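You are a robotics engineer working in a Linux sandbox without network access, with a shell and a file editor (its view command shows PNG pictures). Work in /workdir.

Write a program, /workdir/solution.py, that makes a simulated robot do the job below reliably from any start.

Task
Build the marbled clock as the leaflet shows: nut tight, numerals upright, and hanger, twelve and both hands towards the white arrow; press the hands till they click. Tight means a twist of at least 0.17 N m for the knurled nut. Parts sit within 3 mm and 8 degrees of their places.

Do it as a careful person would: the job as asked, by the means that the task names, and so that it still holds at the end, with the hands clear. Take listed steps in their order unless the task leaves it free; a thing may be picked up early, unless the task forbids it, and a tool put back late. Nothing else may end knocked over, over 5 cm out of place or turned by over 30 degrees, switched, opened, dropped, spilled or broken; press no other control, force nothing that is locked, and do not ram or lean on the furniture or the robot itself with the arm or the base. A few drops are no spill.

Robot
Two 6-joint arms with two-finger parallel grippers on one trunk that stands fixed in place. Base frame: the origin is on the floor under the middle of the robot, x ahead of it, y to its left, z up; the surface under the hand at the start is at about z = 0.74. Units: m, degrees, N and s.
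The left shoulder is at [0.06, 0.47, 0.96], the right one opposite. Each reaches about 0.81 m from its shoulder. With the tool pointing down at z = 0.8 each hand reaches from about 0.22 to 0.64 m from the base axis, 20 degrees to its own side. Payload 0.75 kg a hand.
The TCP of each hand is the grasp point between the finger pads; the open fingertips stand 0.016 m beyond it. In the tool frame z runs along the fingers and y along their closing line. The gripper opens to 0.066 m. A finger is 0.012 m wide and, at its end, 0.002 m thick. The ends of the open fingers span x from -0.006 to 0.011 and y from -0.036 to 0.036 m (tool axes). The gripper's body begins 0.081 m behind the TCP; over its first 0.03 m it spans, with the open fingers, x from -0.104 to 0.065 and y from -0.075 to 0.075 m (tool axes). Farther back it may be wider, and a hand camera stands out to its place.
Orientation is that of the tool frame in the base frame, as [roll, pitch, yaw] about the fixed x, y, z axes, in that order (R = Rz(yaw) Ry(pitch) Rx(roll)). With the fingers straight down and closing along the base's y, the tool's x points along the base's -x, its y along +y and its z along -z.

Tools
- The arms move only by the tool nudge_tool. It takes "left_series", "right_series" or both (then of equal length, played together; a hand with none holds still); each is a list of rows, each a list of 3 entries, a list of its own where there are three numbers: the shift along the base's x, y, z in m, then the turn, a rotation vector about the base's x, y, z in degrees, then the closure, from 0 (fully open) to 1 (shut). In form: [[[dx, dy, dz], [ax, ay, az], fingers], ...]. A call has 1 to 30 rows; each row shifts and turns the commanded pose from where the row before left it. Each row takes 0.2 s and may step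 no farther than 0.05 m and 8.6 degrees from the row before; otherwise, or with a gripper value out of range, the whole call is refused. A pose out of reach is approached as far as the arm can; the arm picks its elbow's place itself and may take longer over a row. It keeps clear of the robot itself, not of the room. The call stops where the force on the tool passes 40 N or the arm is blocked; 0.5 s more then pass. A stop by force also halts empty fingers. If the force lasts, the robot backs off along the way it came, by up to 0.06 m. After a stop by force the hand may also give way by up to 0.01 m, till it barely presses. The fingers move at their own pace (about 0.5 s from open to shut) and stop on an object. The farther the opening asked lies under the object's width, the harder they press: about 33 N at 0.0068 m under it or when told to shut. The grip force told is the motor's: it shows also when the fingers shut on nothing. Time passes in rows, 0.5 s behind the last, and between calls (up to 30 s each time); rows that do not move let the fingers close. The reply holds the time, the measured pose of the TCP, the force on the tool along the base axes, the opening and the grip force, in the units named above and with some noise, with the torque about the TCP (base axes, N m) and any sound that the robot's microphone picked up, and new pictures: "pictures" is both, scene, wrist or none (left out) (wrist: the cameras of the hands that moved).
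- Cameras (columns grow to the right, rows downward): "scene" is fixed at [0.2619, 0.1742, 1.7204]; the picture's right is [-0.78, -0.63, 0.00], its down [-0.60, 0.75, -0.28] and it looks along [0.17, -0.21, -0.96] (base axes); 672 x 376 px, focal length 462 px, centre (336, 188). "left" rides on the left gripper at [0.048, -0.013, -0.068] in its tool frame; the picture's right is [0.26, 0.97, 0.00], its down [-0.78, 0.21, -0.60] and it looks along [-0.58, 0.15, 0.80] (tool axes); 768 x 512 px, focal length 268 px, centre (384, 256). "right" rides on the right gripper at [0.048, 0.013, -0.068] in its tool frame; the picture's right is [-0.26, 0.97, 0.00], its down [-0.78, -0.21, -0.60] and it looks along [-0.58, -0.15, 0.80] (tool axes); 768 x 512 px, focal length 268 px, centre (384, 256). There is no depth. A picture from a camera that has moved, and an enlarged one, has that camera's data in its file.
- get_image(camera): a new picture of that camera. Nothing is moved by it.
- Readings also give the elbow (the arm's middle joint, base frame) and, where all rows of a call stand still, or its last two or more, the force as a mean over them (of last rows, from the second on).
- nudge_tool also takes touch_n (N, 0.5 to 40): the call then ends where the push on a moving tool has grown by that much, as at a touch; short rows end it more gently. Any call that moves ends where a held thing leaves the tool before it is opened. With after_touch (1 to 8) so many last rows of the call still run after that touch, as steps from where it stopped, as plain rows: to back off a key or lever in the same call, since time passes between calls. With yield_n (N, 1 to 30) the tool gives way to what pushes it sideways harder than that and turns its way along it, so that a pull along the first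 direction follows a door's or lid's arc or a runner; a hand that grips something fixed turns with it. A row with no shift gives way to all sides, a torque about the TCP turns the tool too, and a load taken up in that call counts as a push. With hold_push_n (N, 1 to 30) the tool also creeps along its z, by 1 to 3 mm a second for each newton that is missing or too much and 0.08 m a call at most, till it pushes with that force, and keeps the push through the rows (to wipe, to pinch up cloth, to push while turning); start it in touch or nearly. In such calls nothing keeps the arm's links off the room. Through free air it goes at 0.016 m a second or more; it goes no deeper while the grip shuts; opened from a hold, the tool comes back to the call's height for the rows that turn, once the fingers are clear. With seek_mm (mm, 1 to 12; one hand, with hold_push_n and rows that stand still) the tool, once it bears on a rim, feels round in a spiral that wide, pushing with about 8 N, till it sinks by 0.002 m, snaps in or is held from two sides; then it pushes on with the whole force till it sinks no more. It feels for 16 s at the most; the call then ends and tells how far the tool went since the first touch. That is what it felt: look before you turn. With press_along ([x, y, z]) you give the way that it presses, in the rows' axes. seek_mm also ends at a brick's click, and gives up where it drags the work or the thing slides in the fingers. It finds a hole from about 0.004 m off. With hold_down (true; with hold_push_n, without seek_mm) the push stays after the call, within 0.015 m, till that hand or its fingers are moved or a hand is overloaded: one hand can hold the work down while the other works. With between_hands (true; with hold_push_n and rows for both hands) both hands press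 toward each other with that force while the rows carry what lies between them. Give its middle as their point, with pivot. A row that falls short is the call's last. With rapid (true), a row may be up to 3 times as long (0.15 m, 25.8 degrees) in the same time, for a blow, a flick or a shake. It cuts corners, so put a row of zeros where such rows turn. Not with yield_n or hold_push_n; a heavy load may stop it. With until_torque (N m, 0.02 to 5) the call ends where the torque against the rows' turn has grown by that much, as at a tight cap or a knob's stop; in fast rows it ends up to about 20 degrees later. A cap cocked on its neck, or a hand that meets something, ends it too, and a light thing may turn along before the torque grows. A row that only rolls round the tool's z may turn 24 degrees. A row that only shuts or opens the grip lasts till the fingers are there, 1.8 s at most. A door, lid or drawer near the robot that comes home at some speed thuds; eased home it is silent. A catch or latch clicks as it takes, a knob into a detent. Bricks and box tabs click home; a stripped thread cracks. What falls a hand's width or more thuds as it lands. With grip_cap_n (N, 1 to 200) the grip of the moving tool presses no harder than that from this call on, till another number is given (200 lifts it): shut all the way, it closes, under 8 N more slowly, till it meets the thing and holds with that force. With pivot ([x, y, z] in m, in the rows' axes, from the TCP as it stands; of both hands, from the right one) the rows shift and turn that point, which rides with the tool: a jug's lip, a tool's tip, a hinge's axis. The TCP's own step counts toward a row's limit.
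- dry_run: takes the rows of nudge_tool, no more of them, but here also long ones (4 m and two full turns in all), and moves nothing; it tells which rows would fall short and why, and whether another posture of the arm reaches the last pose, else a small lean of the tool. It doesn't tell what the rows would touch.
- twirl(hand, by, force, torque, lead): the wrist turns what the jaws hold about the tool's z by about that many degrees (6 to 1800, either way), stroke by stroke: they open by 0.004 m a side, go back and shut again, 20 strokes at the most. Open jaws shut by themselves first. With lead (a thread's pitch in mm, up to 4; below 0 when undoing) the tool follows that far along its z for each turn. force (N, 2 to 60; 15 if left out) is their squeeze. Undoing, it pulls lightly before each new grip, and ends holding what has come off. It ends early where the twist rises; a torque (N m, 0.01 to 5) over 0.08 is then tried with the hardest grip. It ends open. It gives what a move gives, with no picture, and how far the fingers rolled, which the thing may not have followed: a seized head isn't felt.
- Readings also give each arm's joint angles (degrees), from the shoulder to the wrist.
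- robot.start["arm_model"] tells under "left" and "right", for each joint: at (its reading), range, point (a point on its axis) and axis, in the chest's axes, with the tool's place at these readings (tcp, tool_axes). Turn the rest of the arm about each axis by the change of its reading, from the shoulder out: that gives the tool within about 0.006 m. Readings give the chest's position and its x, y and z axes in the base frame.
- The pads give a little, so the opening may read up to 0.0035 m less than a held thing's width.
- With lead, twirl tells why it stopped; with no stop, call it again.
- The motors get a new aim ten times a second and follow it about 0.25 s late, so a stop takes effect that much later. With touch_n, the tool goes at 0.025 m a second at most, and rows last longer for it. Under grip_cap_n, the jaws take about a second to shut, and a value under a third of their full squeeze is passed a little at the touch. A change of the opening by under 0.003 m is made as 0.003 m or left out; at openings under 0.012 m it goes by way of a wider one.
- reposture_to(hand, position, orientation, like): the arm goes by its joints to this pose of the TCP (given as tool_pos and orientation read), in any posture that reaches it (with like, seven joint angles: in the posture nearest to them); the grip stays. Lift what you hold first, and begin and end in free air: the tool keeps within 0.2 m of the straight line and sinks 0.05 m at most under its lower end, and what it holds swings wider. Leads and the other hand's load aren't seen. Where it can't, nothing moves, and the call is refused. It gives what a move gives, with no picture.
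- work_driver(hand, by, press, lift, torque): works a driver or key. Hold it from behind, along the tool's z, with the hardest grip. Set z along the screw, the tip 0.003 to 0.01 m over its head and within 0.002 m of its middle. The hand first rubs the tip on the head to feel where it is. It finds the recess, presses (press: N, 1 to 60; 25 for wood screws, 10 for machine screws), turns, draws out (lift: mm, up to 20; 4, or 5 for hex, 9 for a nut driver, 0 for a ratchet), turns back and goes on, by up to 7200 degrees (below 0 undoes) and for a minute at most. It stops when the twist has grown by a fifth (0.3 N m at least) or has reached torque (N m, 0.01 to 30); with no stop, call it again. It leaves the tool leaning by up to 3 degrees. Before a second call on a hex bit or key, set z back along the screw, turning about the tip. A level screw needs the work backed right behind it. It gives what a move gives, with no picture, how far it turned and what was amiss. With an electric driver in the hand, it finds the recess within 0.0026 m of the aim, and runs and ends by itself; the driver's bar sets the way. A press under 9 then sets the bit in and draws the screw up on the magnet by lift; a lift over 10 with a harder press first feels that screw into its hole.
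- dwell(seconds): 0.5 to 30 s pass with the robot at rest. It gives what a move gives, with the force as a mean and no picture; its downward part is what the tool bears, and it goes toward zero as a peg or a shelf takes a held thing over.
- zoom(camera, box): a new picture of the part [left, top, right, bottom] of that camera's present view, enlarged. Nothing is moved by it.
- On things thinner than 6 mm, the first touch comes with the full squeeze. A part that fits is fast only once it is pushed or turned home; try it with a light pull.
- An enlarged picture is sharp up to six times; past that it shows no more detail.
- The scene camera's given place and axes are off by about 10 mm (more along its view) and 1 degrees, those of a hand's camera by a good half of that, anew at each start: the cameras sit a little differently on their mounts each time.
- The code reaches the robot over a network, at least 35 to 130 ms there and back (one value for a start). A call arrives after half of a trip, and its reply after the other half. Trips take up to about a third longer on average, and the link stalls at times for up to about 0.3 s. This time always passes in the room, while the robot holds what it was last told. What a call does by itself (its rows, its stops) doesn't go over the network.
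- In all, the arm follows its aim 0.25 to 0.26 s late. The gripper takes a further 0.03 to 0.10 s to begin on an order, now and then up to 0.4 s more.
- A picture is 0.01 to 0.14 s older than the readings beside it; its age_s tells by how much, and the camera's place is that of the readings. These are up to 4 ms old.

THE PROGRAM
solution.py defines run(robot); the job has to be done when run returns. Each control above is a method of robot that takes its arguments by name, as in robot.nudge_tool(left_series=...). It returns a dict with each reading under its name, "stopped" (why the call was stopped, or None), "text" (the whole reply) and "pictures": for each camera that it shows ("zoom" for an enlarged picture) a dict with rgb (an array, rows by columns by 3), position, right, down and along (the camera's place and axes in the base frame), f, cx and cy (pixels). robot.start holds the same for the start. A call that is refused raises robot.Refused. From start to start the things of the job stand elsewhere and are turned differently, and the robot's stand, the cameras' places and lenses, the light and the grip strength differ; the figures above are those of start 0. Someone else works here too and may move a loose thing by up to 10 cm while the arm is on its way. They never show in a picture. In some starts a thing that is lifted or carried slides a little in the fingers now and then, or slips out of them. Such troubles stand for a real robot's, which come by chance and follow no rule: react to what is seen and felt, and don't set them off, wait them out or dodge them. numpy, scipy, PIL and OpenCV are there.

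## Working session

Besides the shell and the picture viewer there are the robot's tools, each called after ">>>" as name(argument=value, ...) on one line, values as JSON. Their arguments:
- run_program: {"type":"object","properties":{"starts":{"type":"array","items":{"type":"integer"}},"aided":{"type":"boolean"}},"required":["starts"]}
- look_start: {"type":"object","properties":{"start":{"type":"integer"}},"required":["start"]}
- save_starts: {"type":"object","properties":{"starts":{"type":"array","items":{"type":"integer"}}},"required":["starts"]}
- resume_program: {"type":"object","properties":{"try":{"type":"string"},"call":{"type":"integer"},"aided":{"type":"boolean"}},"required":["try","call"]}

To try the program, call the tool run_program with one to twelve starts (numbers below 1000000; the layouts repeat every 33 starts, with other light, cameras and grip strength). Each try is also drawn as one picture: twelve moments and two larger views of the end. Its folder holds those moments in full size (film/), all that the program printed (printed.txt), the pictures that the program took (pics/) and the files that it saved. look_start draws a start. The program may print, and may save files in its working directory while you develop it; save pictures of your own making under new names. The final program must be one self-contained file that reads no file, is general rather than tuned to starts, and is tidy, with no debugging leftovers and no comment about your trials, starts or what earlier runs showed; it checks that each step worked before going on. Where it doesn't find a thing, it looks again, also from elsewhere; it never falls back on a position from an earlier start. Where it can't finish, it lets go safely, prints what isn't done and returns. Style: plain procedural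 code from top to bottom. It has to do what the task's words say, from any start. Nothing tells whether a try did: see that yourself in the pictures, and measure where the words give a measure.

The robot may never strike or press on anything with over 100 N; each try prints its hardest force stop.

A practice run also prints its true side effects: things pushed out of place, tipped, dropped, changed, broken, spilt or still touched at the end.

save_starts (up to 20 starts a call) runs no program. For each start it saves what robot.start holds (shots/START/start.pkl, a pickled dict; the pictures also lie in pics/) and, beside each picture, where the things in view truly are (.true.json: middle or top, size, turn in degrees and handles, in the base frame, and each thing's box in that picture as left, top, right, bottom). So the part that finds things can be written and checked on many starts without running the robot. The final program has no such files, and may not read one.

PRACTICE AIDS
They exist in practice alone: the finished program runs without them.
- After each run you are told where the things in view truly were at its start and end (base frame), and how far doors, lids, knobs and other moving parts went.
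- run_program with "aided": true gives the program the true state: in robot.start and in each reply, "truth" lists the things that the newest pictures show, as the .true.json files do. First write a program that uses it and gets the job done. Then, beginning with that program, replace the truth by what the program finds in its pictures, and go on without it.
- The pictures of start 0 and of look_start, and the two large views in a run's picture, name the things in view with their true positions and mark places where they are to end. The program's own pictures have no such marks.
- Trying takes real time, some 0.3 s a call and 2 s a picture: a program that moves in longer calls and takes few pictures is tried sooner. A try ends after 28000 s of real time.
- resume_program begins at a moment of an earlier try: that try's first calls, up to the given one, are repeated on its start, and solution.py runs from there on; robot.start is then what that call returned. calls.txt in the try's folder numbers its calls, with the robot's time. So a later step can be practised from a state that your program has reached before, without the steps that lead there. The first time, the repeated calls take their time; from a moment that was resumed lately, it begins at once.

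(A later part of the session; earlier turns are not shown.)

```bash
cd /workdir && cat src/p6_face.py src/p7_find.py src/p8_plan.py
```

```text
# ---------------------------------------------------------------- seeing the face

FACE_DETAIL = np.vstack([SOCKET_RIMS, round_rim(SOCKET_HALF, 0, 16, hole=True)])


def marbled(view):
    """Where a view is blue, with the white veins filled in."""
    size = int(3 * view['f'] / (view['camera'][2, 3] - FACE_TOP)) + 1
    return ~grown(~grown(blueness(blur(view['rgb'], 0.8)) > 0.5, size), size)


def covered(view):
    """Where a view shows the shaft or a small part whose place is known."""
    poses = {name: T for name, T in WORLD.items() if name != 'face'}
    if view['held'] not in (None, 'face'):
        poses[view['held']] = tool(view['hand']) @ ARM[view['hand']]['grip']
    mask = np.zeros(view['hidden'].shape, np.uint8)
    for body in [body for name, T in poses.items() for body in bodies_at(name, T)] + [drum(4.5, 769, SHAFT_TOP)]:
        if body[:, 2].max() > FACE_TOP or not STATE['face_on']:
            paint(mask, project(view, body))
    return grown(mask, 4)


def fit_face(view, expected, spread, any_turn=False):
    """Finds the pose of the face's upper side near where it is expected; None if it isn't there."""
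    view, guess = dict(view, hidden=view['hidden'] | covered(view)), expected
    prior = np.diag(1 / np.asarray(spread, float) ** 2)
    scale = view['f'] / (view['camera'][2, 3] - guess[2, 3])
    steps = np.arange(-110, 111, 4.0)
    X = vector(steps[:, None], steps, 0)
    disc = (norm(X) < FACE_RADIUS).astype(np.float32)
    v = match_regions(marbled(view), view['hidden'] == 0, lambda v: project(view, apply(guess @ twist(v), X)),
                      lambda sigma, v: blur(disc, sigma / scale / 4), np.zeros(6), prior, (12, 6, 3))
    light = np.clip((view['rgb'][..., 2] - 40) / 60, 0, 1)
    for reach in (8, 5, 3, 2):
        if reach == 5:
            turns = turn(2, np.arange(-45, 45, 0.5) if any_turn else np.arange(-8, 8.1, 0.5))
            pixels = project(view, apply(guess @ twist(v) @ turns, ring(SOCKET_RADIUS, 0, 4)))
            shade = blur(np.maximum(light, view['hidden']), 2 * scale)
            best = turns[(sample(shade, pixels, 1).sum(1) + 0.3 * abs(turns[:, 1, 0])).argmin()]
            guess, v = guess @ best, untwist(inverse(best) @ twist(v) @ best)
        T = guess @ twist(v)
        found = [rim_edges(view, moved_rims(rims, T), view['camera'], reach, image)
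                 for rims, image in ((FACE_RIM, None), (FACE_DETAIL, light))[:1 + (reach < 8)]]
        points, edges, normals = (np.vstack(both) for both in zip(*found))
        points = apply(inverse(T), points)

        def misfit(v):
            return ((project(view, apply(guess @ twist(v), points)) - edges) * normals).sum(1)

        v, _ = solve_pose(misfit, v, prior, reach / 5)
    T, radii = guess @ twist(v), norm(points)[abs(misfit(v)) < 0.8]
    sockets_seen = (abs(radii - SOCKET_RADIUS) < 8).sum() >= 6
    note('face', untwist(T), (radii > 75).sum(), (abs(radii - SOCKET_RADIUS) < 8).sum(), len(points))  #DEV
    if ((radii > 75) | (radii < 10)).sum() < 18 or any_turn and not sockets_seen:
        return None
    return T if sockets_seen else T @ turn(2, bearing((inverse(T) @ expected)[:3, 0]))


# ---------------------------------------------------------------- finding the parts on the table

TINTS = {'yellow': -88, 'orange': -73, 'brass': -84}
TWINS = {'three': 'nine', 'nine': 'three'}
SURVEYS = (([(x, y) for y in (-160, 130) for x in (-110, 110)[::1 if y < 0 else -1]], 940, 0),
           ([(x, y) for x in (-130, 20, 170) for y in (-250, -90, 70, 230)], 880, 60),
           ([(x, y) for x in (150, 0, -150) for y in (200, 0, -200)], 900, -70))


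def tint_doubt(name, colours):
    """How far the hue of some pixels is from that of a part which has others of like colour."""
    if PARTS[name]['colour'] not in TINTS:
        return 0.0
    return abs(bearing(np.median(vector(*chroma(colours)), axis=0)) - TINTS[PARTS[name]['colour']]) / 15


def spots_in(view, name):
    """Places where a view of the table has a patch of a part's colour, each with a doubt that it is that part."""
    part = PARTS[name]
    if name == 'face':
        mask = marbled(view)
    else:
        mask = (colour_mask(view, name) > 0.7) & ~covered(view)
    depth = cv2.distanceTransform(mask.astype(np.uint8), cv2.DIST_L2, 3)
    labels, count = ndimage.label(~grown(~grown(mask, 2), 2) if part['kind'] == 'pointer' else depth > 1.2)
    spots = []
    for k, box in enumerate(ndimage.find_objects(labels)):
        rows, columns = np.nonzero(labels[box] == k + 1)
        rows, columns = rows + box[0].start, columns + box[1].start
        if depth[rows, columns].max() < 3:
            continue
        x, y, _ = on_level(view, [columns.mean(), rows.mean()], BOARD)
        on_face = STATE['face_on'] and np.hypot(x, y) < FACE_RADIUS + 10
        level = 786 if name == 'face' or on_face else 757 if abs(x) < 165 and abs(y) < 305 else 747
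        points = on_level(view, np.c_[columns, rows], level)
        middle = points[depth[rows, columns].argmax()] if part['kind'] == 'pointer' else points.mean(0)
        size = sorted(cv2.minAreaRect(np.float32(points[:, :2]))[1], reverse=True)
        doubt = abs(np.log((np.array(size) + 1) / (np.ptp(np.vstack(part['bodies']), axis=0)[:2] + 1))) @ [3, 1.5]
        doubt += tint_doubt(name, view['rgb'][rows, columns]) + (abs(middle[:2]).max() < 45 or on_face)
        doubt += max(-185 - middle[0], middle[0] - 235, abs(middle[1]) - 305, 0) / 10
        spots.append((doubt, middle))
    return spots


def place_leaflet(views):
    """Finds the line on which the leaflet's slanting front stands, and where along it the leaflet is."""
    edges = [np.minimum(norm(vector(*np.gradient(blur(view['rgb'].mean(-1), 1)))), 5) - 2.5 for view in views]

    def evidence(feet, ys):
        pixels = [project(view, apply(feet, vector(0, ys, 0))) for view in views]
        seen = [sample(view['hidden'], p, 1) == 0 for view, p in zip(views, pixels)]
        return sum(sample(np.float32(image), p) * s for image, p, s in zip(edges, pixels, seen)) / (sum(seen) + 0.1)

    feet = (shift(np.arange(175, 250, 1.0), 0, TABLE)[:, None] @ turn(2, np.arange(-10, 10.1, 0.5))).reshape(-1, 4, 4)
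    scores = evidence(feet, np.arange(-110, 111, 3)).mean(1)
    foot = feet[scores.argmax()]
    along = evidence(foot @ shift(np.arange(-5, 4), 0, 0), np.arange(-370, 371)).max(0)
    middle = np.convolve(along, np.ones(421), 'valid').argmax() - 160
    note('leaflet', untwist(foot @ shift(-3, middle, 0)), scores.max(), 0)  #DEV
    if scores.max() > 1.2:
        STATE['leaflet'] = foot @ shift(-3, middle, 0), 222


def views_of(point, height, sideways=(0,), heading=None, radius=None):
    """Goes and looks at a point of the table; with a radius, the views are enlarged to so much about it."""
    hand, poses = viewpoints(point, height, sideways, heading=heading)
    views = []
    for T in poses:
        use(hand)
        ARM[hand]['asked'] = WIDEST
        travel(hand, T)
        view = look(hand)
        views.append(view if radius is None else zoom_on(hand, point + ring(radius, 0)))
    return views


def inspect_face(around):
    """Looks at the face from near by and enters its pose."""
    for heading in (None, 90, -90):
        for view in views_of(around, 900, heading=heading):
            spots = [middle for doubt, middle in spots_in(view, 'face') if doubt < 2 and norm(middle - around) < 70]
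            guess = shift(*(spots[0] if spots else around))
            for spread in ([15, 15, 15, 8, 8, 3], [3, 3, 3, 3, 3, 2]):
                guess = None if guess is None else fit_face(view, guess, spread, any_turn=True)
            if guess is not None:
                WORLD['face'] = guess @ turn(2, -90 * round(bearing(guess[:3, 0]) / 90))
                return


def inspect(name, around):
    """Looks closely at a place from two sides and enters the part there, or a missing one of like colour."""
    WORLD.pop(name, None)
    if name == 'face':
        return inspect_face(around)
    DEV['tag'] = 'inspect_' + name  #DEV
    views = views_of(around, 850, (-50, 50), radius={'plate': 45, 'pointer': 55}.get(PARTS[name]['kind'], 28))
    if len(views) < 2:
        return
    alike = [other for other in PARTS if PARTS[other]['colour'] in TINTS and other not in WORLD]
    fits = []
    for other in alike if name in alike else [name]:
        T, score = search_part(other, views, around)
        colours = sample(views[0]['rgb'], project(views[0], apply(T, PARTS[other]['skin']))[None])[0]
        fits.append((score > 0, score - 0.1 * tint_doubt(other, colours), other, T))
    there, score, name, T = max(fits, key=lambda fit: fit[:2])
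    if not there or any(norm(T[:3, 3] - known[:3, 3]) < 4 for other, known in WORLD.items() if other != 'face'):
        return
    if name in PEGS:
        T, match = read_numeral(name, views, T)
        if name in TWINS and read_numeral(TWINS[name], views, T)[1] > max(match + 0.1, 0.8):
            if TWINS[name] in WORLD:
                WORLD[name] = WORLD[TWINS[name]]
            name, T = TWINS[name], read_numeral(TWINS[name], views, T)[0]
    WORLD[name] = T


def find(names, near=None):
    """Looks for parts about a place, then all over the table, then again from other sides."""
    for places, height, heading in (() if near is None else (([near], 920, None),)) + SURVEYS:
        DEV['tag'] = 'survey'  #DEV
        views = [view for place in places
                 for view in views_of(place, height, (0,) if len(places) > 1 else (-45, 45), heading)]
        if not WORLD:
            place_leaflet(views)
        for name in names:
            tried = []
            while name not in WORLD and len(tried) < 4:
                spots = [spot for view in views for spot in spots_in(view, name)
                         if spot[0] < (2.5 if len(places) == 1 else 4) and all(norm(spot[1] - p) > 20 for p in tried)]
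                if not spots:
                    break
                tried.append(min(spots, key=lambda spot: spot[0])[1])
                note('try', name, tried[-1], min(spot[0] for spot in spots))  #DEV
                inspect(name, tried[-1])
        if all(name in WORLD for name in names):
            return True
    return False


def forget_moved(names):
    """Looks over the table and forgets those parts whose colour no longer shows where they were."""
    DEV['tag'] = 'moved'  #DEV
    views = [view for place in SURVEYS[0][0] for view in views_of(place, SURVEYS[0][1], heading=0)]
    for name in set(names) & set(WORLD):
        skin = apply(WORLD[name], PARTS[name]['skin'])
        cover = [sample(np.float32(colour_mask(view, name) > 0.7), project(view, skin)[None]).mean() for view in views]
        note('cover', name, np.array(cover))  #DEV
        if max(cover) < 0.5:
            del WORLD[name]


# ---------------------------------------------------------------- planning how to take and put a part

REGRASP = 6.0   # the cost of setting a part down and taking it anew
NO_WAY = 60.0   # the cost where no way onward is known
TOPPLING = turn(1, 70)
SEAT_HEIGHT = {'hanger': 770.0, 'washer': 772.5, 'face': FACE_TOP, 'nut': 792.0, 'hour': 797.5, 'minute': 808.5}
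NUT_SEATED = 786.5
BELOW_FACE = FACE_TOP - FACE_THICKNESS - 3
CREEP = 1.5   # how far the last turn of the nut takes the face and the hanger with it
LET_GO_ABOVE = {'hanger': 3.5, 'washer': 5.5}   # the fingertips reach below these thin parts


def widths(name):
    """How wide a part is where the fingers take it, and how far they open for that."""
    return (13.8, 19.2) if name == 'face' else (2 * PARTS[name]['radius'], 2 * PARTS[name]['radius'] + 11)


def grasps(name):
    """The ways of taking a part, as poses of the tool in the part's frame, and their costs."""
    part = PARTS[name]
    if name == 'face':   # by the web between a socket and the rim, with a corner of one fingertip in the socket
        socket, side, lean = (a.ravel() for a in np.meshgrid(np.arange(0, 360, 90), (90, -90), (-35, 25, 35, 45)))
        web = turn(2, socket) @ shift(73.1, 0, -3.7) @ turn(1, 4) @ turn(2, side)
        return web @ pinch((0.5, 0, 0), 0, lean) @ shift(5 * np.sign(lean), 0, 0), 2.0 * (abs(lean) != 35)
    headings = np.arange(0, 360, 22.5 if part['kind'] == 'pointer' else 10.0)
    heading, lean = (a.ravel() for a in np.meshgrid(headings, np.arange(-175, 180, 10.0)))
    askew, rise = abs(np.sin(np.radians(heading))), 5 * np.sin(np.radians(lean))
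    lowest, cost = np.full(len(lean), min(1.2 - part['half'], -2.5)), np.zeros(len(lean))
    if part['kind'] == 'plate':
        cost[askew > 0.1] = np.inf
    if part['kind'] == 'pointer':   # its hub has eight flats; along the blade, the fingers must stay over that
        lowest[askew > 0.55] = 3.7 - part['half']
        cost = np.where((askew > 0.2) & (abs(lean) > 60), np.inf, 5.0 * (askew > 0.55) + 4.0 * (heading % 45 == 0))
    point = vector(rise + 0.5 * part['core'][0] * np.cos(np.radians(heading)), 0,
                   (lowest + abs(rise)) * np.where(abs(lean) < 90, 1, -1))
    possible = np.isfinite(cost)
    return (turn(2, heading) @ pinch(point, 0, lean))[possible], cost[possible]


def crooked_grasps(name, room):
    """Level pinches round a part as it happens to lie, good only for fetching it to where there is room.

    The pads must cover the part nearly to where it is widest between them, or they would squeeze it out.
    """
    part, P = PARTS[name], WORLD[name]
    choices = np.meshgrid(np.arange(0, 360, 5.0), np.arange(-55, 56, 10.0), np.arange(-1.5, 8, 1.5), (0, 3.5, 7))
    heading, lean, up, short = (a.ravel() for a in choices)
    rise = 5 * np.sin(np.radians(lean))
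    point = vector(rise - short * np.sign(lean), 0, abs(rise) - 3.3 + up)
    G = inverse(P) @ shift(*apply(P, part['core'] / 2)) @ turn(2, heading) @ pinch(point, 0, lean)
    along = abs(G[:, 0, 1]) * (part['kind'] in ('plate', 'pointer'))
    across = np.sin(2 * np.radians(slope(G[:, :3, 1]))) ** 2
    possible = np.isfinite(pair_costs(name, P[None], G, room)).any((0, 1)) & (along < 0.55)
    G, cost = G[possible], (8 * across + 8 * along ** 2 + abs(up) / 1.5 + short / 2)[possible]
    x, y, z = apply(inverse(G), np.vstack([part['bodies'][0] * [1, 1, share] for share in (1, 0.5, 0)])).T
    on_pad = (z < 15) & (x > -0.5 - 0.344 * (16 - z)) & (x < 7.4 + 0.196 * (16 - z))
    uncovered = np.ptp(y, axis=0) - np.where(on_pad, y, -99).max(0) + np.where(on_pad, y, 99).min(0)
    return G[uncovered < 2.5], (cost + 3 * uncovered)[uncovered < 2.5]


def seats(name):
    """The poses that a part may have on the clock."""
    face = WORLD['face'] if STATE['face_on'] else shift(0, 0, FACE_TOP)
    if name in PEGS:
        return (face @ shift(*apply(turn(2, PEGS[name]), [SOCKET_RADIUS, 0, 4.5])))[None]
    seat = shift(*face[:2, 3], SEAT_HEIGHT[name]) @ turn(2, bearing(face[:3, 0]) / 2 + CREEP * (name in ('hanger', 'face')))
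    if PARTS[name]['kind'] == 'ring':
        return (seat @ turn(2, np.arange(0, 360, 10.0))[:, None] @ turn(0, [0, 180])).reshape(-1, 4, 4)
    return seat[None]


def places(name):
    """The poses in which a part may be let go on the clock."""
    return raised(seats(name), LET_GO_ABOVE.get(name, 0))


def room_for(name, margins=(3, 7, 14)):
    """The heights of all but one part, widened by the margins for the fingers' ends, their roots and the gripper,
    and the heights that the fingers' ends meet lower down than the face."""
    heights = height_map([name])
    aloft = [other for other, T in WORLD.items() if T[2, 3] > FACE_TOP - 5]
    return [widened(heights, radius) for radius in margins] + [widened(height_map([name] + aloft), margins[0])]


def pair_costs(name, poses, G, room, give=0.0, shut=False):
    """For both arms, every pose of a part and every grasp: how awkward that is; infinite if it can't be done."""
    up = poses[:, 2, :3]
    askew = abs(up @ G[:, :3, 1].T) * np.where(toppling(name, poses), 0.4, 1)[:, None]
    i, j = np.nonzero((up @ G[:, :3, 2].T < -0.3) & (askew < 0.17 + give / 20))
    T = poses[i] @ G[j]
    ends, roots = finger_points(*((0, 0) if shut else widths(name)))

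    def gap(points, heights, low_down=None):
        X = apply(T, points)
        ground = height_under(heights, X)
        if low_down is not None:
            ground = np.where(X[..., 2] < BELOW_FACE, height_under(low_down, X), ground)
        return (X[..., 2] - ground).min(-1) + give

    least = -2.2 if PARTS[name]['half'] < 2 else 0.2   # thin parts are taken with the fingertips on the ground
    body = gap(GRIPPER, room[2])
    clear = (gap(ends, room[0], room[3]) > least) & (gap(roots, room[1]) > 3) & (body > 5)
    i, j, T, body = i[clear], j[clear], T[clear], body[clear]
    lean = 90 - slope(T[:, :3, 0])
    cost = ((lean - 20) / 30) ** 2 + (askew[i, j] / 0.12) ** 2 + 2.0 * (gap(ends, room[1]) < least) + (body < 12)
    costs = np.full((2, len(poses), len(G)), np.inf)
    for k, hand in enumerate(SIDE):
        costs[k, i, j] = cost + effort(hand, T) if len(T) else 0
    return costs


def attitudes_on_the_way(name):
    """How a part may be set down: as it lies now, upright, on its side if it is a peg to be turned over,
    and on the point of its blade, from where it topples upright, if it is a hand to be turned over."""
    kind, tilt = PARTS[name]['kind'], slope(WORLD[name][:3, 2])
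    turns = [frame(WORLD[name][:3, :3]) if tilt > 15 else np.eye(4)] + [np.eye(4)] * int(tilt > 15)
    if kind == 'ring':
        turns.append(turn(0, 180))
    if kind in ('ring', 'peg') and 15 < min(tilt, 180 - tilt) < 75:
        turns += list(turns[0] @ turn(2, [-40, -20, 20, 40]))
    if kind == 'peg' and tilt > 100:
        turns += list(turn(1, 90) @ turn(2, np.arange(0, 360, 20.0)))
    if kind == 'pointer' and tilt > 60:
        turns.append(TOPPLING)
    return np.array(turns)


def stages(name, turns, room):
    """Poses for setting a part down on the board in some attitudes, clear of the clock and of all else."""
    spots = vector(np.arange(-120, 121, 30)[:, None], np.arange(-255, 256, 30), BOARD).reshape(-1, 3)
    spots = spots[(norm(spots[:, :2]) > 125) & (height_under(widened(room[2], 14), spots) <= BOARD)]
    spots = spots[::len(spots) // 12 + 1][:12 * (name != 'face')]
    corners = np.vstack(PARTS[name]['bodies'])
    turns = shift(0, 0, 6 * toppling(name, turns) - apply(turns, corners)[..., 2].min(-1)) @ turns
    poses = shift(*spots.T)[:, None, None] @ turn(2, np.arange(0, 360, 45.0))[:, None] @ turns
    X = apply(poses, np.vstack([corners[::3], PARTS[name]['skin']]))
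    free = (height_under(room[2], X) <= BOARD) & (norm(X[..., :2]) > 95) & (abs(X[..., :2]) < [155, 295]).all(-1)
    return poses[free.all(-1)]


def toppling(name, poses):
    return (PARTS[name]['kind'] == 'pointer') & (norm(poses[..., 2, :3] - TOPPLING[2, :3]) < 1e-6)


def first_grasp(name, G, rest, room, doubt, give=0.0):
    """The least cost of taking a part and of the rest of its way, with the arm and the grasp for that."""
    if not len(G):
        return np.inf, None, None
    total = pair_costs(name, WORLD[name][None], G, room, give)[:, 0] + rest
    total += doubt * STATE['random'].random(rest.shape)
    total += [[0.7 * ARM[hand]['parked']] for hand in SIDE]
    k, j = np.unravel_index(total.argmin(), total.shape)
    note('plan', name, list(SIDE)[k], 'total', total[k, j], 'lean', 90 - slope((WORLD[name] @ G[j])[:3, 0]), 'G', untwist(G[j])[:3], G[j][:3, 1])  #DEV
    return total[k, j], list(SIDE)[k], G[j]


def turn_known(name, poses):
    """Whether a part's turn can be seen in some poses; a numeral shows only on an upright peg."""
    return (name not in PEGS) | (slope(poses[..., :3, 2]) < 15)


def plan(name, aside, doubt):
    """Begins the cheapest way of a part to its seat, or else aside; the doubt varies the choice.

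    Gives the arm (None if the part can't be taken), the grasp, whether that is a true one, the poses for
    setting the part down on the way, and what the rest of the way costs from each of them.
    """
    G, preference = grasps(name)
    room = room_for(name)
    turns = attitudes_on_the_way(name)
    S = stages(name, turns, room)
    direct = pair_costs(name, places(name), G, room).min(1)
    table = pair_costs(name, S, G, room)
    staged = np.full(direct.shape, np.inf)
    for _ in range(3):
        rest = np.minimum(staged[:, None], np.where(turn_known(name, S)[:, None], direct[:, None], np.inf))
        onward = REGRASP + (table + rest + preference).min((0, 2), initial=NO_WAY)
        onward[toppling(name, S)] = onward.min(initial=NO_WAY) + 4
        staged = (table + onward[:, None]).min(1, initial=np.inf)
    rest = preference + (np.minimum(direct, staged) if turn_known(name, WORLD[name]) and not aside else staged)
    choices = [(*first_grasp(name, G, rest, room, doubt), True, S, onward)]
    if choices[0][0] > NO_WAY / 2 and name != 'face' and STATE['random'].random() > doubt / 6:
        choices.append((*first_grasp(name, G, rest + 10, room, doubt, give=4), True, S, onward))
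        same = (norm(S[:, 2, :3] - turns[0, 2, :3]) < 1e-6) | toppling(name, S)
        S, onward, (G, preference) = S[same], onward[same], crooked_grasps(name, room)
        rest = (pair_costs(name, S[::3], G, room) + onward[::3, None]).min(1, initial=np.inf)
        choices.append((*first_grasp(name, G, rest + preference, room, doubt), False, S, onward))
    total, hand, *way = min(choices, key=lambda choice: choice[0] + 10 * doubt * STATE['random'].random())
    return hand if np.isfinite(total) else None, *way


def plan_drag(name, doubt):
    """The arm, its pose on top of a part and the way for dragging that clear of edges and nearer to the arm.

    A corner of the shut fingertips hooks into the part's hole where it can, for they slide on a smooth top.
    """
    part, P, heights = PARTS[name], WORLD[name], height_map([name])
    top = np.r_[P[:2, 3], np.vstack(bodies_at(name, P)[:1 + (name in PEGS)])[:, 2].max()]
    corners = np.vstack(bodies_at(name, P))
    ways = np.vstack([ring(length, 0, 16) for length in (20, 45)])
    ground = height_under(heights, top + ways)
    on_the_way = height_under(heights, corners + ways[:, None, None] * np.linspace(0.4, 1, 4)[:, None, None])
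    crowded = sum(height_under(widened(heights, radius), top + ways) > ground + 2 for radius in (12, 18, 24, 30))
    cost = 40 * (on_the_way > corners[:, 2].min() + 3).mean((1, 2)) + crowded + 4 * (ground < min(BOARD, top[2] - 17))
    cost += 3 * doubt * STATE['random'].random(len(ways))
    spots = np.vstack([[0, 0, 0], ring(0.6 * part['radius'], 0, 6)])
    choices = np.meshgrid(np.arange(0, 360, 10.0), (-45, -35, -25, 15, 25, 35), range(len(spots)))
    heading, lean, spot = (a.ravel() for a in choices)
    G = inverse(P) @ pinch(top + spots[spot], heading, lean) @ shift(5 * np.sign(lean), 0, 0)
    slipping = np.where(spot > 0, 12, 3 * (abs(lean) < 30)) if part['holes'] else 2 * (spot > 0)
    poses = shift(*np.vstack([[0, 0, 0], ways]).T) @ P
    roomy, tight = (pair_costs(name, poses, G, room_for(name, margins), 3.0, shut=True)
                    for margins in ((3, 7, 14), (1, 2, 4)))
    costs = np.minimum(roomy, tight + 4)
    total = costs[:, :1] + costs[:, 1:] + cost[:, None] + slipping
    k, i, j = np.unravel_index(total.argmin(), total.shape)
    note('plan drag', name, list(SIDE)[k], total.min(), cost[i], ways[i], spot[j], heading[j], lean[j])  #DEV
    return list(SIDE)[k] if np.isfinite(total.min()) else None, G[j], ways[i]


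def best_target(hand, name, poses, onward=0.0):
    """Of some poses for the held part, the one that suits its grip best, and the cost."""
    costs = pair_costs(name, poses, inverse(ARM[hand]['grip'])[None], room_for(name), 3.0)
    costs = costs[list(SIDE).index(hand), :, 0] + onward
    return (poses[costs.argmin()], costs.min()) if len(poses) else (None, np.inf)
```

```bash
cd /workdir && cat src/p9a_handle.py
```

```text
# ---------------------------------------------------------------- taking and putting

# How far over its seat a part meets the opening that takes it.
ENTRY = {'hanger': 35.0, 'washer': 31.0, 'face': 33.5, 'nut': 20.0, 'hour': 13.5, 'minute': 4.5,
         **dict.fromkeys(PEGS, 7.0)}
FINE = (1.5, 1.0, 0.7, 0.5)
WRIST = np.array([0, 0, 0, 1, 1, 0])


def backed(T, distance):
    """The tool's pose drawn back along the fingers, and as much upward unless the face is over them."""
    way = np.array([0, 0, not under_face(fingertips(T) + ring(6, 0))]) - T[:3, 2]
    return shift(*way / norm(way) * distance) @ T


def settle(hand, T, tolerance=0.8):
    """Goes to T in free air, and again while the readings show the fingertips off it."""
    for _ in range(4):
        glide(hand, T, 5)
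        if norm(miss(hand, T)) < tolerance:
            break


def relax(hand):
    """Takes back what the command leads the joints by, so that the tool stops pushing."""
    arm = ARM[hand]
    send(hand, [arm['q'] + arm['lag']], False)
    arm['slack'] = np.clip(arm['command'] - arm['lag'] - arm['q'], -SLACK, SLACK)


def holding(hand):
    return ARM[hand]['opening'] > 4.5


def look_again(hand, name):
    """Finds a part from just over the place where it was seen. None if it no longer lies there."""
    view = look(hand)
    if name == 'face':
        return fit_face(view, WORLD[name], [3, 3, 1, 1, 1, 3])
    views, spread = [zoom_on(hand, np.vstack(bodies_at(name, WORLD[name])))], [3, 3, 1, 1.5, 1.5, 4]
    rough, outline_share = fit_part(name, views, WORLD[name], spread, (4, 2.5, 1.5), [colour_mask(views[0], name)])
    T, share = max((fit_part(name, views, WORLD[name], spread, FINE, start=start) for start in (rough, WORLD[name])),
                   key=lambda fit: fit[1])
    note('again', name, untwist(inverse(WORLD[name]) @ T), outline_share, share)  #DEV
    return T if share + 0.5 * outline_share > 0.6 else None


def measure_held(hand):
    """Finds how the part sits between the fingers. Gives whether that could be seen."""
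    arm = ARM[hand]
    name = arm['holds']
    DEV['tag'] = 'held_' + name  #DEV
    if name == 'face':
        T = fit_face(snap(hand), tool(hand) @ arm['grip'], [3, 3, 3, 4, 4, 3])
    else:
        views = [zoom_on(hand, apply(tool(hand) @ arm['grip'], 1.15 * np.vstack(PARTS[name]['bodies'])))]
        guess, closing = tool(hand) @ arm['grip'], tool(hand)[:3, 1]
        across = np.cross(closing, guess[:3, 2]) / norm(np.cross(closing, guess[:3, 2]))
        axes, spread = frame(np.c_[across, closing, np.cross(across, closing)]), [2.5, 0.5, 2.5, 1.5, 8, 10]
        rough, _ = fit_part(name, views, guess, spread, (5, 4, 2.5, 1.5), [colour_mask(views[0], name)], axes)
        T, share = max((fit_part(name, views, guess, spread, FINE, None, axes, start) for start in (rough, guess)),
                       key=lambda fit: fit[1])
        T, match = read_numeral(name, views, T) if name in PEGS else (T, 1.0)
        note('held', name, untwist(inverse(guess) @ T), 'outline', _, 'share', share, 'match', match, 'opening', arm['opening'])  #DEV
        T = T if share > 0.4 and match > 0.8 else None
    if T is not None:
        arm['grip'] = inverse(tool(hand)) @ T
    return T is not None


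def let_go(hand):
    """Opens the fingers, draws them off and gives where the part was."""
    arm = ARM[hand]
    place = (tool(hand) @ arm['grip'])[:3, 3]
    relax(hand)
    set_opening(hand, widths(arm['holds'])[1], False)
    way = raised if arm['holds'] == 'face' else backed
    arm['holds'] = None
    glide(hand, way(tool(hand), 10), 3, False)
    glide(hand, raised(aim(hand), 20))
    return place


def approach(hand, name, G):
    """Brings the open fingers near a grasp and looks at the part again. Gives its pose, None if it has gone."""
    use(hand)
    ARM[hand]['asked'] = widths(name)[1]
    travel(hand, backed(WORLD[name] @ G, 28))
    DEV['tag'] = 'pick_' + name  #DEV
    P = look_again(hand, name)
    del WORLD[name]
    return P


def drag(name, doubt):
    """Slides a part that can't be taken towards open ground, under the shut fingertips. Gives where it went."""
    place = apply(WORLD[name], PARTS[name]['core'])
    hand, G, way = plan_drag(name, doubt)
    P = approach(hand, name, G) if hand else WORLD.pop(name)
    if hand is None or P is None:
        return place
    set_opening(hand, 0, grip_cap_n=200)
    settle(hand, raised(P @ G, 6))
    glide(hand, raised(P @ G, -5), 2, False)
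    note('drag', name, way, 'height', -miss(hand, P @ G)[2], ARM[hand]['force'])  #DEV
    glide(hand, shift(*way) @ aim(hand), 3, False)
    glide(hand, raised(aim(hand), 25), 4)
    board_may_have_slid(2.0)
    return place + 0.7 * way


def take_hold(hand, name, G, true=True):
    """Shuts the fingers on a part. Gives whether they hold it; for a true grasp, by the width that it has there."""
    arm = ARM[hand]
    P = approach(hand, name, G)
    if P is None:
        return False
    T = P @ G
    if name == 'face':
        settle(hand, raised(T, 7))
        trim(hand, raised(T, 7), 0.4)
    else:
        settle(hand, backed(T, 14), 1.2)
        settle(hand, backed(T, 5))
    glide(hand, T, 2, False)
    x, _, z = apply(inverse(tool(hand)), P[:3, 3])
    grip = frame(inverse(G)[:3, :3], [x, inverse(G)[1, 3], z])
    arm.update(holds=name, origin=P, grip=grip, first_grip=grip)
    m = miss(hand, T)  #DEV
    set_opening(hand, 0, False, grip_cap_n=10 if name == 'washer' else 200)
    note('picked', name, 'miss', m, 'opening', arm['opening'], 'q', arm['q'])  #DEV
    if not holding(hand) or true and arm['opening'] < 0.6 * widths(name)[0]:
        let_go(hand)
    return arm['holds'] is not None


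def pick(hand, name, G, true):
    """Takes a part by a grasp, slides it from under the face if need be, and lifts it. Gives whether it is held."""
    arm = ARM[hand]
    if take_hold(hand, name, G, true):
        while under_face(np.vstack(bodies_at(name, arm['origin']))):
            outward = shift(*(arm['origin'] - WORLD['face'])[:2, 3] * 6 / from_face(arm['origin'][:3, 3]), 0.3)
            arm['origin'] = outward @ arm['origin']
            glide(hand, outward @ aim(hand), 3, False)
        glide(hand, raised(aim(hand), 8), 2, False)
        glide(hand, raised(aim(hand), 24), 5)
        if holding(hand):
            return True
        let_go(hand)
    return False


def carry(hand, pose):
    """Brings the held part to a pose in free air. Gives whether it is there and still held."""
    arm = ARM[hand]
    height = TRAVEL_HEIGHT + 30 * (PARTS[arm['holds']]['kind'] == 'pointer')
    for _ in range(3):
        stopped = travel(hand, pose @ inverse(arm['grip']), height)['stopped']
        if not (stopped and 'left the tool' in stopped and holding(hand)):
            break
    return holding(hand) and not stopped


def set_down(hand, pose, measured):
    """Lowers the held part till it touches the board at a pose. Gives whether it has got there."""
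    arm = ARM[hand]
    if not carry(hand, raised(pose, 22)):
        return False
    look(hand)
    planned = arm['grip']
    if measured and measure_held(hand) and best_target(hand, arm['holds'], pose[None])[1] == np.inf:
        arm['grip'] = planned
    T = pose @ inverse(arm['grip'])
    settle(hand, raised(T, 6), 1.5)
    glide(hand, raised(T, -1.5), 2, False)
    return True


def lower(hand, seat):
    """Lowers the held part to its seat. Gives whether it got there.

    The arm pushes it down lightly, while the wrist keeps it over the seat and, where it is held up,
    slides it round in a widening spiral, pulling as hard as the friction needs.
    """
    arm = ARM[hand]
    name, point, T = arm['holds'], arm['grip'][:3, 3], seat @ inverse(arm['grip'])
    error = miss(hand, T)
    wanted = lowest = -error[2]
    stuck, pull = 0, 0.5
    while holding(hand) and stuck < 30:
        height, radius = -error[2], 0.3 + 0.08 * stuck
        if name in STATE['clicked'] or height < min(1 + 0.6 * stuck, ENTRY[name] / 2 + 0.06 * stuck, 3.4):
            return True
        wanted = max(min(wanted, height - 3 - stuck / 10), -3 - stuck / 10)
        q = joints_for(hand, raised(T, wanted))
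        q[3:5] += (arm['q'] - joints_for(hand, raised(T, wanted if stuck else height)))[3:5]
        q[5] += 2.5 * np.sin(stuck) * (name in PEGS and stuck > 3)
        path = [q + wrist_bend(hand, error)]
        if stuck:
            push = vector(0, 0, 0.6 * (wanted - height))
            path = [q + wrist_bend(hand, error + radius * way) + WRIST * yield_for(hand, point, push + pull * way)
                    for way in turn(2, 120 * stuck + np.array([0, 40, 80]))[:, :3, 0]]
        send(hand, commands_along(hand, path), wanted > ENTRY[name] + 2 and not stuck)
        slid, error = norm((miss(hand, T) - error)[:2]), miss(hand, T)
        note('lower', stuck, 'wanted', wanted, 'height', -error[2], 'off', -error[:2], 'pull', pull, 'F', arm['force'])  #DEV
        pull = np.clip(pull + 0.3 * (1.73 * radius - slid) * (stuck > 0), 0, 2.5)
        stuck, lowest = (0, -error[2]) if -error[2] < lowest - 1.3 else (stuck + 1, lowest)
    return False


def point_along(hand, seat):
    """Turns the held part about its hole till it points the way of its seat. Gives whether it does."""
    arm = ARM[hand]
    for attempt in range(4):
        relax(hand)
        if not attempt or PARTS[arm['holds']]['kind'] != 'pointer':   # the flats of a hub don't slip
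            measure_held(hand)
        T = tool(hand) @ arm['grip']
        error = wrap(bearing(seat[:3, 0]) - bearing(T[:3, 0]))
        note('point', error, T[:3, 3], slope(T[:3, 2]))  #DEV
        if abs(error) < 1.5:
            break
        glide(hand, shift(*T[:3, 3]) @ turn(2, error) @ shift(*-T[:3, 3]) @ aim(hand), 2, False)
    return abs(error) < 4


def follow_face(view):
    """Refits the face on the clock. Gives how far above its true height it appears."""
    T = fit_face(view, WORLD['face'], [1.5, 1.5, 1, 0.3, 0.3, 3])
    if T is None:
        return 0.0
    WORLD['face'] = shift(*T[:2, 3], FACE_TOP) @ turn(2, bearing(T[:3, 0]))
    return T[2, 3] - FACE_TOP


def sight_seat(hand, name, near):
    """Looks at the clock and the held part. Gives its place that is most like a pose; None if the grip won't do."""
    DEV['tag'] = 'over_' + name  #DEV
    view = look(hand)
    offset = follow_face(view) if STATE['face_on'] else 0.0
    if not measure_held(hand):
        return None
    seat, cost = best_target(hand, name, places(name), 10 * abs(places(name) - near)[:, :3, :3].max((1, 2)))
    return raised(seat, offset) if np.isfinite(cost) else None


def is_fast(hand):
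    """Pulls the held part up a little and puts it back. Gives whether the clock came along."""
    relax(hand)
    start = aim(hand)
    glide(hand, raised(start, 12), 2, False)
    T = fit_face(snap(hand), raised(WORLD['face'], 4), [1.5, 1.5, 5, 2, 2, 3])
    glide(hand, start, 2, False)
    note('fast', None if T is None else untwist(T))  #DEV
    return T is not None and T[2, 3] > FACE_TOP + 2.5


def press(hand):
    """Presses the held hand down its shaft, harder and harder, till it clicks. Gives whether it is fast.

    The wrist is kept from giving way meanwhile.
    """
    arm = ARM[hand]
    name = arm['holds']
    start, drift = arm['q'], np.zeros(6)
    for force in (6, 9, 12, 15, 19, 23, 28, 34, 40):
        if name in STATE['clicked'] or not holding(hand):
            break
        lead = yield_for(hand, arm['grip'][:3, 3], np.array([0, 0, -force]))
        if send(hand, [start + arm['lag'] + lead + np.clip(3 * lead, -SLACK, SLACK) - drift], False)['stopped']:
            break
        drift[3:] += 0.8 * (arm['q'] - start)[3:]
        note('press', force, untwist(tool(hand) @ arm['grip']), arm['force'], arm['q'] - start, arm['opening'])  #DEV
    if name not in STATE['clicked'] and holding(hand) and is_fast(hand):
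        STATE['clicked'].add(name)
    return name in STATE['clicked']


def bring_home(hand, name, seat):
    """Lowers the held part to its seat, points it, and presses it if it is a hand. Gives whether it is home."""
    kind = PARTS[name]['kind']
    home = lower(hand, seat)
    if home and kind not in ('ring', 'peg'):
        pointed = point_along(hand, seat)
        if kind == 'pointer':
            home = name in STATE['clicked'] or pointed and press(hand)
    board_may_have_slid(1.0)
    return home


def put_on(hand, name, seat):
    """Carries the held part on to the clock. Gives False if it must be set down and taken anew for that."""
    arm = ARM[hand]
    ahead = (seat @ inverse(arm['grip']))[:2, 0]
    for _ in range(3):
        over = carry(hand, shift(*ahead * -27 * (name in PEGS), ENTRY[name] + 14) @ seat)
        seat = sight_seat(hand, name, seat) if over else None
        if seat is None:
            break
        settle(hand, raised(seat, ENTRY[name] + 9) @ inverse(arm['grip']), 2.0)
        if bring_home(hand, name, seat) or not holding(hand):
            return True
        relax(hand)
        glide(hand, raised(tool(hand), miss(hand, seat @ inverse(arm['grip']))[2] + ENTRY[name] + 10), 3, False)
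    return not holding(hand)


def put_back(hand):
    """Sets the held part down where it was taken."""
    arm = ARM[hand]
    if holding(hand):
        arm['grip'] = arm['first_grip']
        set_down(hand, arm['origin'], False)


def move(name, aside, doubt):
    """Takes a part and puts it on its seat, or down again where it can be taken better. Gives where it was let go."""
    origin = WORLD[name]
    hand, G, true, S, onward = plan(name, aside, doubt)
    if hand is None:
        return drag(name, doubt)
    if not pick(hand, name, G, true):
        return apply(origin, PARTS[name]['core'])
    arm = ARM[hand]
    measured = true and measure_held(hand)
    seat, direct = best_target(hand, name, places(name))
    stage, staged = best_target(hand, name, S, onward)
    note('targets', name, 'direct', direct, 'staged', staged, measured)  #DEV
    grip = arm['grip']
    if aside or not measured or direct >= staged or not put_on(hand, name, seat):
        arm['grip'] = grip
        if staged == np.inf:
            arm['grip'], measured = arm['first_grip'], False
            stage, staged = best_target(hand, name, S, onward)
        if staged == np.inf or not set_down(hand, stage, measured):
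            put_back(hand)
    return let_go(hand)


def reseat(name, doubt):
    """Brings home a part that is on the shaft already, without taking it off. Gives where it is."""
    pose = WORLD[name]
    cost, hand, G = first_grasp(name, *grasps(name), room_for(name), doubt)
    note('reseat', name, hand, untwist(pose))  #DEV
    if np.isfinite(cost) and take_hold(hand, name, G):
        seat = sight_seat(hand, name, pose)
        if seat is not None:
            bring_home(hand, name, seat)
        let_go(hand)
    return pose[:3, 3]
```

```bash
cd /workdir && cat src/p9b_job.py src/dev_hooks.py build.sh exp/common.py
```

```text
# ---------------------------------------------------------------- the nut

TIGHT = 0.25      # N m
NUT_TURNS = 4.5   # the nut needs more than these to come down its thread


def swing_for_nut():
    """The arm, and its grasps from the start to the end of the widest easy stroke about the shaft."""
    headings, leans = np.arange(0, -540, -15.0), np.array([-35, -25, -15, 0, 15, 25, 35])
    rise = 5 * np.sin(np.radians(leans))
    G = pinch(vector(rise, 0, abs(rise) - 1.7), 0, leans)
    poses = shift(*WORLD['face'][:2, 3], NUT_SEATED) @ turn(2, headings)
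    possible = np.isfinite(pair_costs('nut', poses, G, room_for('nut')))
    choices = []
    for hand, clear in zip(SIDE, possible):
        cost = np.where(clear, effort(hand, poses[:, None] @ G), np.inf)
        cost[1:] += np.where(abs(np.diff(joints_for(hand, poses[:, None] @ G), axis=0)).max(-1) < 45, 0, np.inf)
        choices += [(cost[k:k + steps + 1, j].max() + 24 / steps + abs(leans[j]) / 30, hand, headings[k], steps, j)
                    for k in range(24) for steps in (3, 4, 6, 8, 10) for j in range(len(leans))]
    cost, hand, heading, steps, j = min(choices)
    note('swing', cost, hand, heading, steps, leans[j])  #DEV
    return hand, turn(2, heading) @ G[j], 15 * steps


def about_shaft(G, angle):
    """The tool's pose for a grasp of the nut, turned clockwise by an angle."""
    return shift(*WORLD['face'][:2, 3], NUT_SEATED) @ turn(2, -angle) @ G


def swing(hand, G, start, end, free):
    """Turns the tool about the shaft. Gives the twist that resists at the end."""
    path = joints_for(hand, about_shaft(G, np.linspace(start, end, int(abs(end - start) / 8) + 2)[1:]))
    reply = send(hand, commands_along(hand, path), free)
    axis = ARM[hand]['read'][:3, 2]
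    return np.dot(reply[hand + '_torque'], axis) / axis[2]


def straighten_face(hand, G):
    """Looks whether the face has wandered, and turns it back under the open fingertips; the hanger follows it."""
    for _ in range(3):
        glide(hand, about_shaft(raised(G, 32), 0))
        follow_face(look(hand))
        error = bearing(WORLD['face'][:3, 0]) - CREEP
        if abs(error) < 2:
            return
        start = max(0, -error)
        settle(hand, about_shaft(raised(G, 3), start), 1.2)
        glide(hand, about_shaft(raised(G, -8), start), 2, False)
        swing(hand, raised(G, -8), start, start + error, False)
        glide(hand, raised(aim(hand), 12), 3, False)


def tighten_nut(hand, G, sweep, idle):
    """Screws the nut down stroke by stroke till its twist has risen twice by TIGHT over that of the idle strokes.

    A light push keeps the movement in its cradle. Gives whether the nut is tight, and how far it was turned.
    """
    arm = ARM[hand]
    use(hand)
    arm['asked'] = widths('nut')[1]
    travel(hand, about_shaft(raised(G, 30), 0))
    DEV['tag'] = 'screw'  #DEV
    G = raised(G, follow_face(look(hand)))
    turned, risen, above = 0, 0, min(WORLD['nut'][2, 3] - NUT_SEATED, 5.5)
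    while risen < 2 and turned < 8 * 360:
        if not risen and (above - turned / 360 < 1.5 or turned % 600 < sweep):
            straighten_face(hand, G)
        grasp = raised(G, max(0.7, above - turned / 400))
        settle(hand, about_shaft(grasp, 0))
        set_opening(hand, 0, False, grip_cap_n=200)
        if not 19 < arm['opening'] < 27:
            break
        angles, twists, rises = [0], [], [0]
        while angles[-1] < sweep and rises[-1] < TIGHT and arm['opening'] > 19:
            angles.append(min(angles[-1] + (5 if rises[-1] > 0.08 or risen else 15), sweep))
            twists.append(swing(hand, raised(grasp, -3), angles[-2], angles[-1], False))
            friction = [np.interp(angles[-1], *stroke) for stroke in idle[-5:]] or [0.2]
            rises.append(twists[-1] - np.median(friction))
        note('stroke', turned, 'twists', np.array(twists), 'rise', rises[-1], 'tips', fingertips(tool(hand)), 'opening', arm['opening'])  #DEV
        slipped_off = arm['opening'] <= 19 and max(rises) > 0.8 * TIGHT
        risen = risen + 1 if rises[-1] >= TIGHT or np.median(rises) > 0.8 * TIGHT or slipped_off else 0
        if np.median(rises) < 0.1 and not risen and arm['opening'] > 19:
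            idle.append((angles[1:], twists))
        turned += angles[-1]
        relax(hand)
        set_opening(hand, widths('nut')[1], False)
        swing(hand, raised(grasp, 2), angles[-1], 0, True)
    set_opening(hand, widths('nut')[1], False)
    glide(hand, raised(aim(hand), 30))
    board_may_have_slid(2.0)
    return risen == 2, turned


# ---------------------------------------------------------------- the job

STEPS = {'hanger': 'hanger on the shaft', 'washer': 'washer on the shaft', 'face': 'face on the shaft',
         'nut': 'nut on and tight', **{name: f'numeral {name} in its socket' for name in PEGS},
         'hour': 'hour hand pressed on', 'minute': 'minute hand pressed on'}
PART_NAMES = ('face', 'hanger', 'washer', 'twelve', 'six', 'three', 'nine', 'nut', 'minute', 'hour')


def seated(name):
    """Whether a part was last seen on its seat; a hand must have clicked."""
    seat, T, kind = seats(name)[0], WORLD[name], PARTS[name]['kind']
    aside, above = norm(T[:2, 3] - seat[:2, 3]), T[2, 3] - seat[2, 3]
    error = untwist(inverse(seat) @ T)[3:]
    if kind == 'ring':
        return aside < 2.5 and above < (8 if name == 'washer' else 3) and abs(slope(T[:3, 2]) - 90) > 83
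    if kind == 'peg':
        return aside < 4 and abs(above) < 2.5 and norm(error) < 7
    if kind == 'pointer':
        return name in STATE['clicked'] and aside < 2.5 and norm(error) < 7
    if kind == 'plate':   # the parts over it will press it flat
        return aside < 2.5 and above < 8 and norm(error[:2]) < 12 and abs(error[2]) < 3
    return aside < 2.5 and abs(above) < 3 and norm(error[:2]) < 5 and abs(error[2]) < 3


def on_shaft(name):
    """Whether a part was last seen threaded on the shaft and about level, or has clicked on to it."""
    T = WORLD[name]
    tilt = slope(T[:3, 2])
    level = tilt < 20 or tilt > 160 and PARTS[name]['kind'] == 'ring'
    return name in STATE['clicked'] or name not in PEGS and level and norm(T[:2, 3] - seats(name)[0][:2, 3]) < 8


def check_seat(name):
    """Looks at a part's seat from two sides and enters the part if it is found there."""
    DEV['tag'] = 'check_' + name  #DEV
    if name == 'face':
        return inspect_face(np.array([0, 0, FACE_TOP]))
    seat = WORLD[name] = seats(name)[0]
    hand, poses = viewpoints(seat[:3, 3], 855, (-45, 45))
    use(hand)
    ARM[hand]['asked'] = WIDEST
    views, offsets = [], []
    for T in poses:
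        travel(hand, T)
        view = look(hand)
        offsets.append(follow_face(view) if STATE['face_on'] else 0.0)
        views.append(zoom_on(hand, apply(seat, 1.3 * np.vstack(PARTS[name]['bodies']))))
    del WORLD[name]
    seat = seats(name)[0]
    yaws = (0, -7, 7) if PARTS[name]['kind'] in ('plate', 'pointer') else (0,)
    heights, play = ((0,), 0.3) if name == 'hanger' else ((0, 3, 6, -3, -6), 2)
    spread = [1.5, 1.5, play, play, play, 6]
    T, share = max((fit_part(name, views, raised(seat, z) @ turn(2, yaw), spread, (2.5,) + FINE)
                    for z in heights for yaw in yaws), key=lambda fit: fit[1])
    T, match = read_numeral(name, views, T) if name in PEGS else (T, 1.0)
    note('check', name, untwist(inverse(seat) @ T), 'share', share, 'match', match, 'offsets', np.array(offsets))  #DEV
    if share > (0.3 if name == 'hanger' else 0.5) and match > 0.8:
        WORLD[name] = raised(T, -np.mean(offsets))


def bring(name, done=seated, aside=False):
    """Moves a part, finding it anew each time, until it lies as wanted. Gives whether it does."""
    STATE['handling'], place = name, None
    for attempt in range(13):
        if name not in WORLD and not find([name], place):
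            return False
        if done(name) or attempt == 12:
            return done(name)
        place = reseat(name, attempt / 3) if on_shaft(name) and not aside else move(name, aside, attempt / 3)
        if norm((place - seats(name)[0][:3, 3])[:2]) < 8:
            check_seat(name)
        if name not in WORLD:
            inspect(name, place)


def out_of_the_way(name):
    """Whether a loose part can still be taken once the face is on."""
    return norm(WORLD[name][:2, 3]) > 112 and norm(np.vstack(bodies_at(name, WORLD[name]))[:, :2]).min() > 88


def fit_face_on():
    """Clears the loose parts from where the face will be and puts it on."""
    loose = PART_NAMES[3:]
    forget_moved(loose)
    for name in loose:
        bring(name, out_of_the_way, aside=True)
    if not bring('face'):
        return False
    WORLD['face'] = shift(*WORLD['face'][:2, 3], FACE_TOP) @ turn(2, bearing(WORLD['face'][:3, 0]))
    STATE['face_on'] = True
    return True


def screw_nut_down():
    """Tightens the nut and checks, by the turns that it took or else by its height, that it is down on the face."""
    stroke, idle, turned = swing_for_nut(), [], 0
    for _ in range(3):
        tight, angle = tighten_nut(*stroke, idle)
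        turned += angle
        if tight and turned > NUT_TURNS * 360:
            WORLD['nut'] = shift(*WORLD['face'][:2, 3], NUT_SEATED)
            return True
        check_seat('nut')
        if tight and 'nut' in WORLD and WORLD['nut'][2, 3] < NUT_SEATED + 3:
            return True
        if not bring('nut'):
            break
    return False


def pegs_still_in():
    """Looks whether all numerals are still in their sockets, and puts back any that is not."""
    forget_moved(PEGS)
    return all(bring(name) for name in PEGS)


def fit(name):
    """Does the leaflet's step for a part. Gives whether it has worked."""
    if name == 'face':
        return fit_face_on()
    if name == 'hour' and not pegs_still_in():
        return False
    return bring(name) and (name != 'nut' or screw_nut_down())


def withdraw():
    """Puts back whatever is still held and takes both arms away from the clock."""
    for hand, arm in ARM.items():
        if arm['holds']:
            if norm(arm['origin'][:2, 3]) > 10:
                put_back(hand)
            let_go(hand)
    for hand in SIDE:
        park(hand)


def build(to_do):
    """Goes through the leaflet's steps in their order, and strikes each off the list once it has worked."""
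    find(PART_NAMES)
    checkpoint('found')  #DEV
    while to_do and fit(to_do[0]):
        done_step(to_do[0], True)  #DEV
        to_do.pop(0)
    if to_do: done_step(to_do[0], False)  #DEV
    if not to_do and not pegs_still_in():
        to_do += [name for name in PEGS if name not in WORLD or not seated(name)]


def run(robot):
    robot = Counted(robot)  #DEV
    to_do = list(STEPS)
    try:
        if wake_up(robot) and calibrate_arm('left') and calibrate_arm('right'):
            build(to_do)
        else:
            print('The green board was not found.')
    except robot.Refused as refusal:
        print('The robot refused a move:', refusal)
    withdraw()
    finish()  #DEV
    if to_do:
        print('Not done:', ', '.join(STEPS[name] for name in to_do) + '.')
    elif abs(bearing(WORLD['face'][:3, 0])) > 8:
        print('Not done: the parts are on, but the twelve does not point the way of the arrow.')
    else:
        print('The clock is built.')


# ---- development hooks (not in the final program)
np.set_printoptions(precision=2, suppress=True, linewidth=200)
DEV = {'n': 0, 'trace': [], 'tag': '', 'truth': {}, 'calls': 0}


def note(*a):
    with open('notes.txt', 'a') as f:
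        print('%6.1f' % STATE.get('time', 0), *[round(float(x), 2) if isinstance(x, (float, np.floating)) else x for x in a], file=f)


def trace(kind, hand, reply, *more):
    arm = ARM[hand]
    DEV['trace'].append((kind, hand, reply['time'], arm['q'].copy(), arm['command'].copy(), arm['slack'].copy(), arm['force'], reply.get(hand + '_torque'), arm['opening'], more))
    extra = [l for l in reply['text'].split('\n') if not l.startswith(('time', 'left', 'right', 'chest', 'stops so far'))]
    if reply['stopped'] or extra:
        note('REPLY', hand, reply['stopped'], extra)


def snapshot():
    return {'STATE': {k: v for k, v in STATE.items() if k != 'robot'}, 'ARM': ARM, 'WORLD': WORLD, 'truth': DEV['truth']}


def keep(view, reply):
    DEV['n'] += 1
    view['n'], view['tag'] = DEV['n'], DEV['tag']
    for t in reply.get('truth') or []:
        DEV['truth'][t['name']] = t
    ok, jpg = cv2.imencode('.png', view['rgb'][..., ::-1].astype(np.uint8))
    d = {k: v for k, v in view.items() if k not in ('rgb', 'hidden')}
    pickle.dump({'view': d, 'png': jpg, **snapshot()}, open('v%03d.pkl' % DEV['n'], 'wb'))
    note('pic', DEV['n'], view['hand'], DEV['tag'])


def finish():
    pickle.dump({'trace': DEV['trace'], **snapshot()}, open('end.pkl', 'wb'))


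class Counted:
    def __init__(self, robot):
        self.robot, self.start, self.Refused = robot, robot.start, robot.Refused

    def __getattr__(self, name):
        def call(**k):
            DEV['calls'] += 1
            return getattr(self.robot, name)(**k)
        return call


def checkpoint(name):
    pickle.dump({'calls': DEV['calls'], 'n': DEV['n'], **snapshot()}, open('cp_%s.pkl' % name, 'wb'))
    note('CHECKPOINT', name, 'call', DEV['calls'])


def restore(robot, path):
    d = pickle.load(open(path, 'rb'))
    STATE.update(d['STATE'], robot=Counted(robot)); ARM.update(d['ARM']); WORLD.update(d['WORLD'])
    DEV.update(calls=d['calls'], truth=d['truth'])


def watch(phase):
    hand = [h for h in SIDE if not ARM[h]['parked']][0]
    reply = STATE['robot'].get_image(camera=hand)
    t = {t['name']: t for t in reply.get('truth') or []}
    DEV.setdefault('watched', []).append((phase, DEV.get('variant', 0), STATE['time'], t, tool(hand), ARM[hand]['opening']))
    pickle.dump(DEV['watched'], open('watched.pkl', 'wb'))
#!/bin/bash
# usage: build.sh [experiment.py]   -> solution.py (development build)
cd /workdir
cat src/p[0-9]*.py src/dev_hooks.py $1 > solution.py
python3 -c "import ast;ast.parse(open('/workdir/solution.py').read())"


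NAMES = {'hanger': 'clock hanger', 'washer': 'rubber washer', 'face': 'marbled clock face', 'nut': 'knurled nut', 'hour': 'hour hand', 'minute': 'minute hand',
         'twelve': 'numeral twelve peg', 'three': 'numeral three peg', 'six': 'numeral six peg', 'nine': 'numeral nine peg', 'movement': 'clock movement'}
BACK = {'hanger': 14, 'hour': 12, 'minute': 21}


def start_number():
    import os
    return int(os.getcwd().split('start')[-1].split('_')[0])


def truth(name):
    """reference point (hole/hub, mid height), yaw, tilt in the board frame"""
    ns = {}
    exec(open('/workdir/dev/layouts.py').read(), ns)
    c = ns['layout'](start_number())[1]
    t = DEV['truth'][NAMES[name]]
    yaw = wrap(t['yaw'] + 90)
    p = np.array(t['centre']) * 1000 - [*c, 0] - BACK.get(name, 0) * turn(2, yaw)[:3, 0]
    return p, yaw, t['tilt']


def centre(name):
    ns = {}
    exec(open('/workdir/dev/layouts.py').read(), ns)
    return np.array(DEV['truth'][NAMES[name]]['centre']) * 1000 - [*ns['layout'](start_number())[1], 0]




def get_ready(name):
    while True:
        if name not in WORLD:
            find([name])
        hand, G, true, S, onward = plan(name, False, 0.3)
        if pick(hand, name, G):
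            break
    measure_held(hand)
    seat, direct = best_target(hand, name, places(name))
    entry = ENTRY[name]
    ahead = (seat @ inverse(ARM[hand]['grip']))[:2, 0]
    carry(hand, shift(*ahead * -27 * (name in PEGS), entry + 10) @ seat)
    view = look(hand)
    offset = follow_face(view) if STATE['face_on'] else 0.0
    measure_held(hand)
    seat, cost = best_target(hand, name, places(name), abs(places(name) - seat)[:, :3, :3].max((1, 2)) * 10)
    return hand, raised(seat, offset), entry


def done_step(name, ok):
    note('STEP', name, ok, *[(n, *truth(n)) for n in ('movement', 'hanger', 'face', name) if NAMES.get(n) in DEV['truth']])
    if ok:
        checkpoint(name)
```

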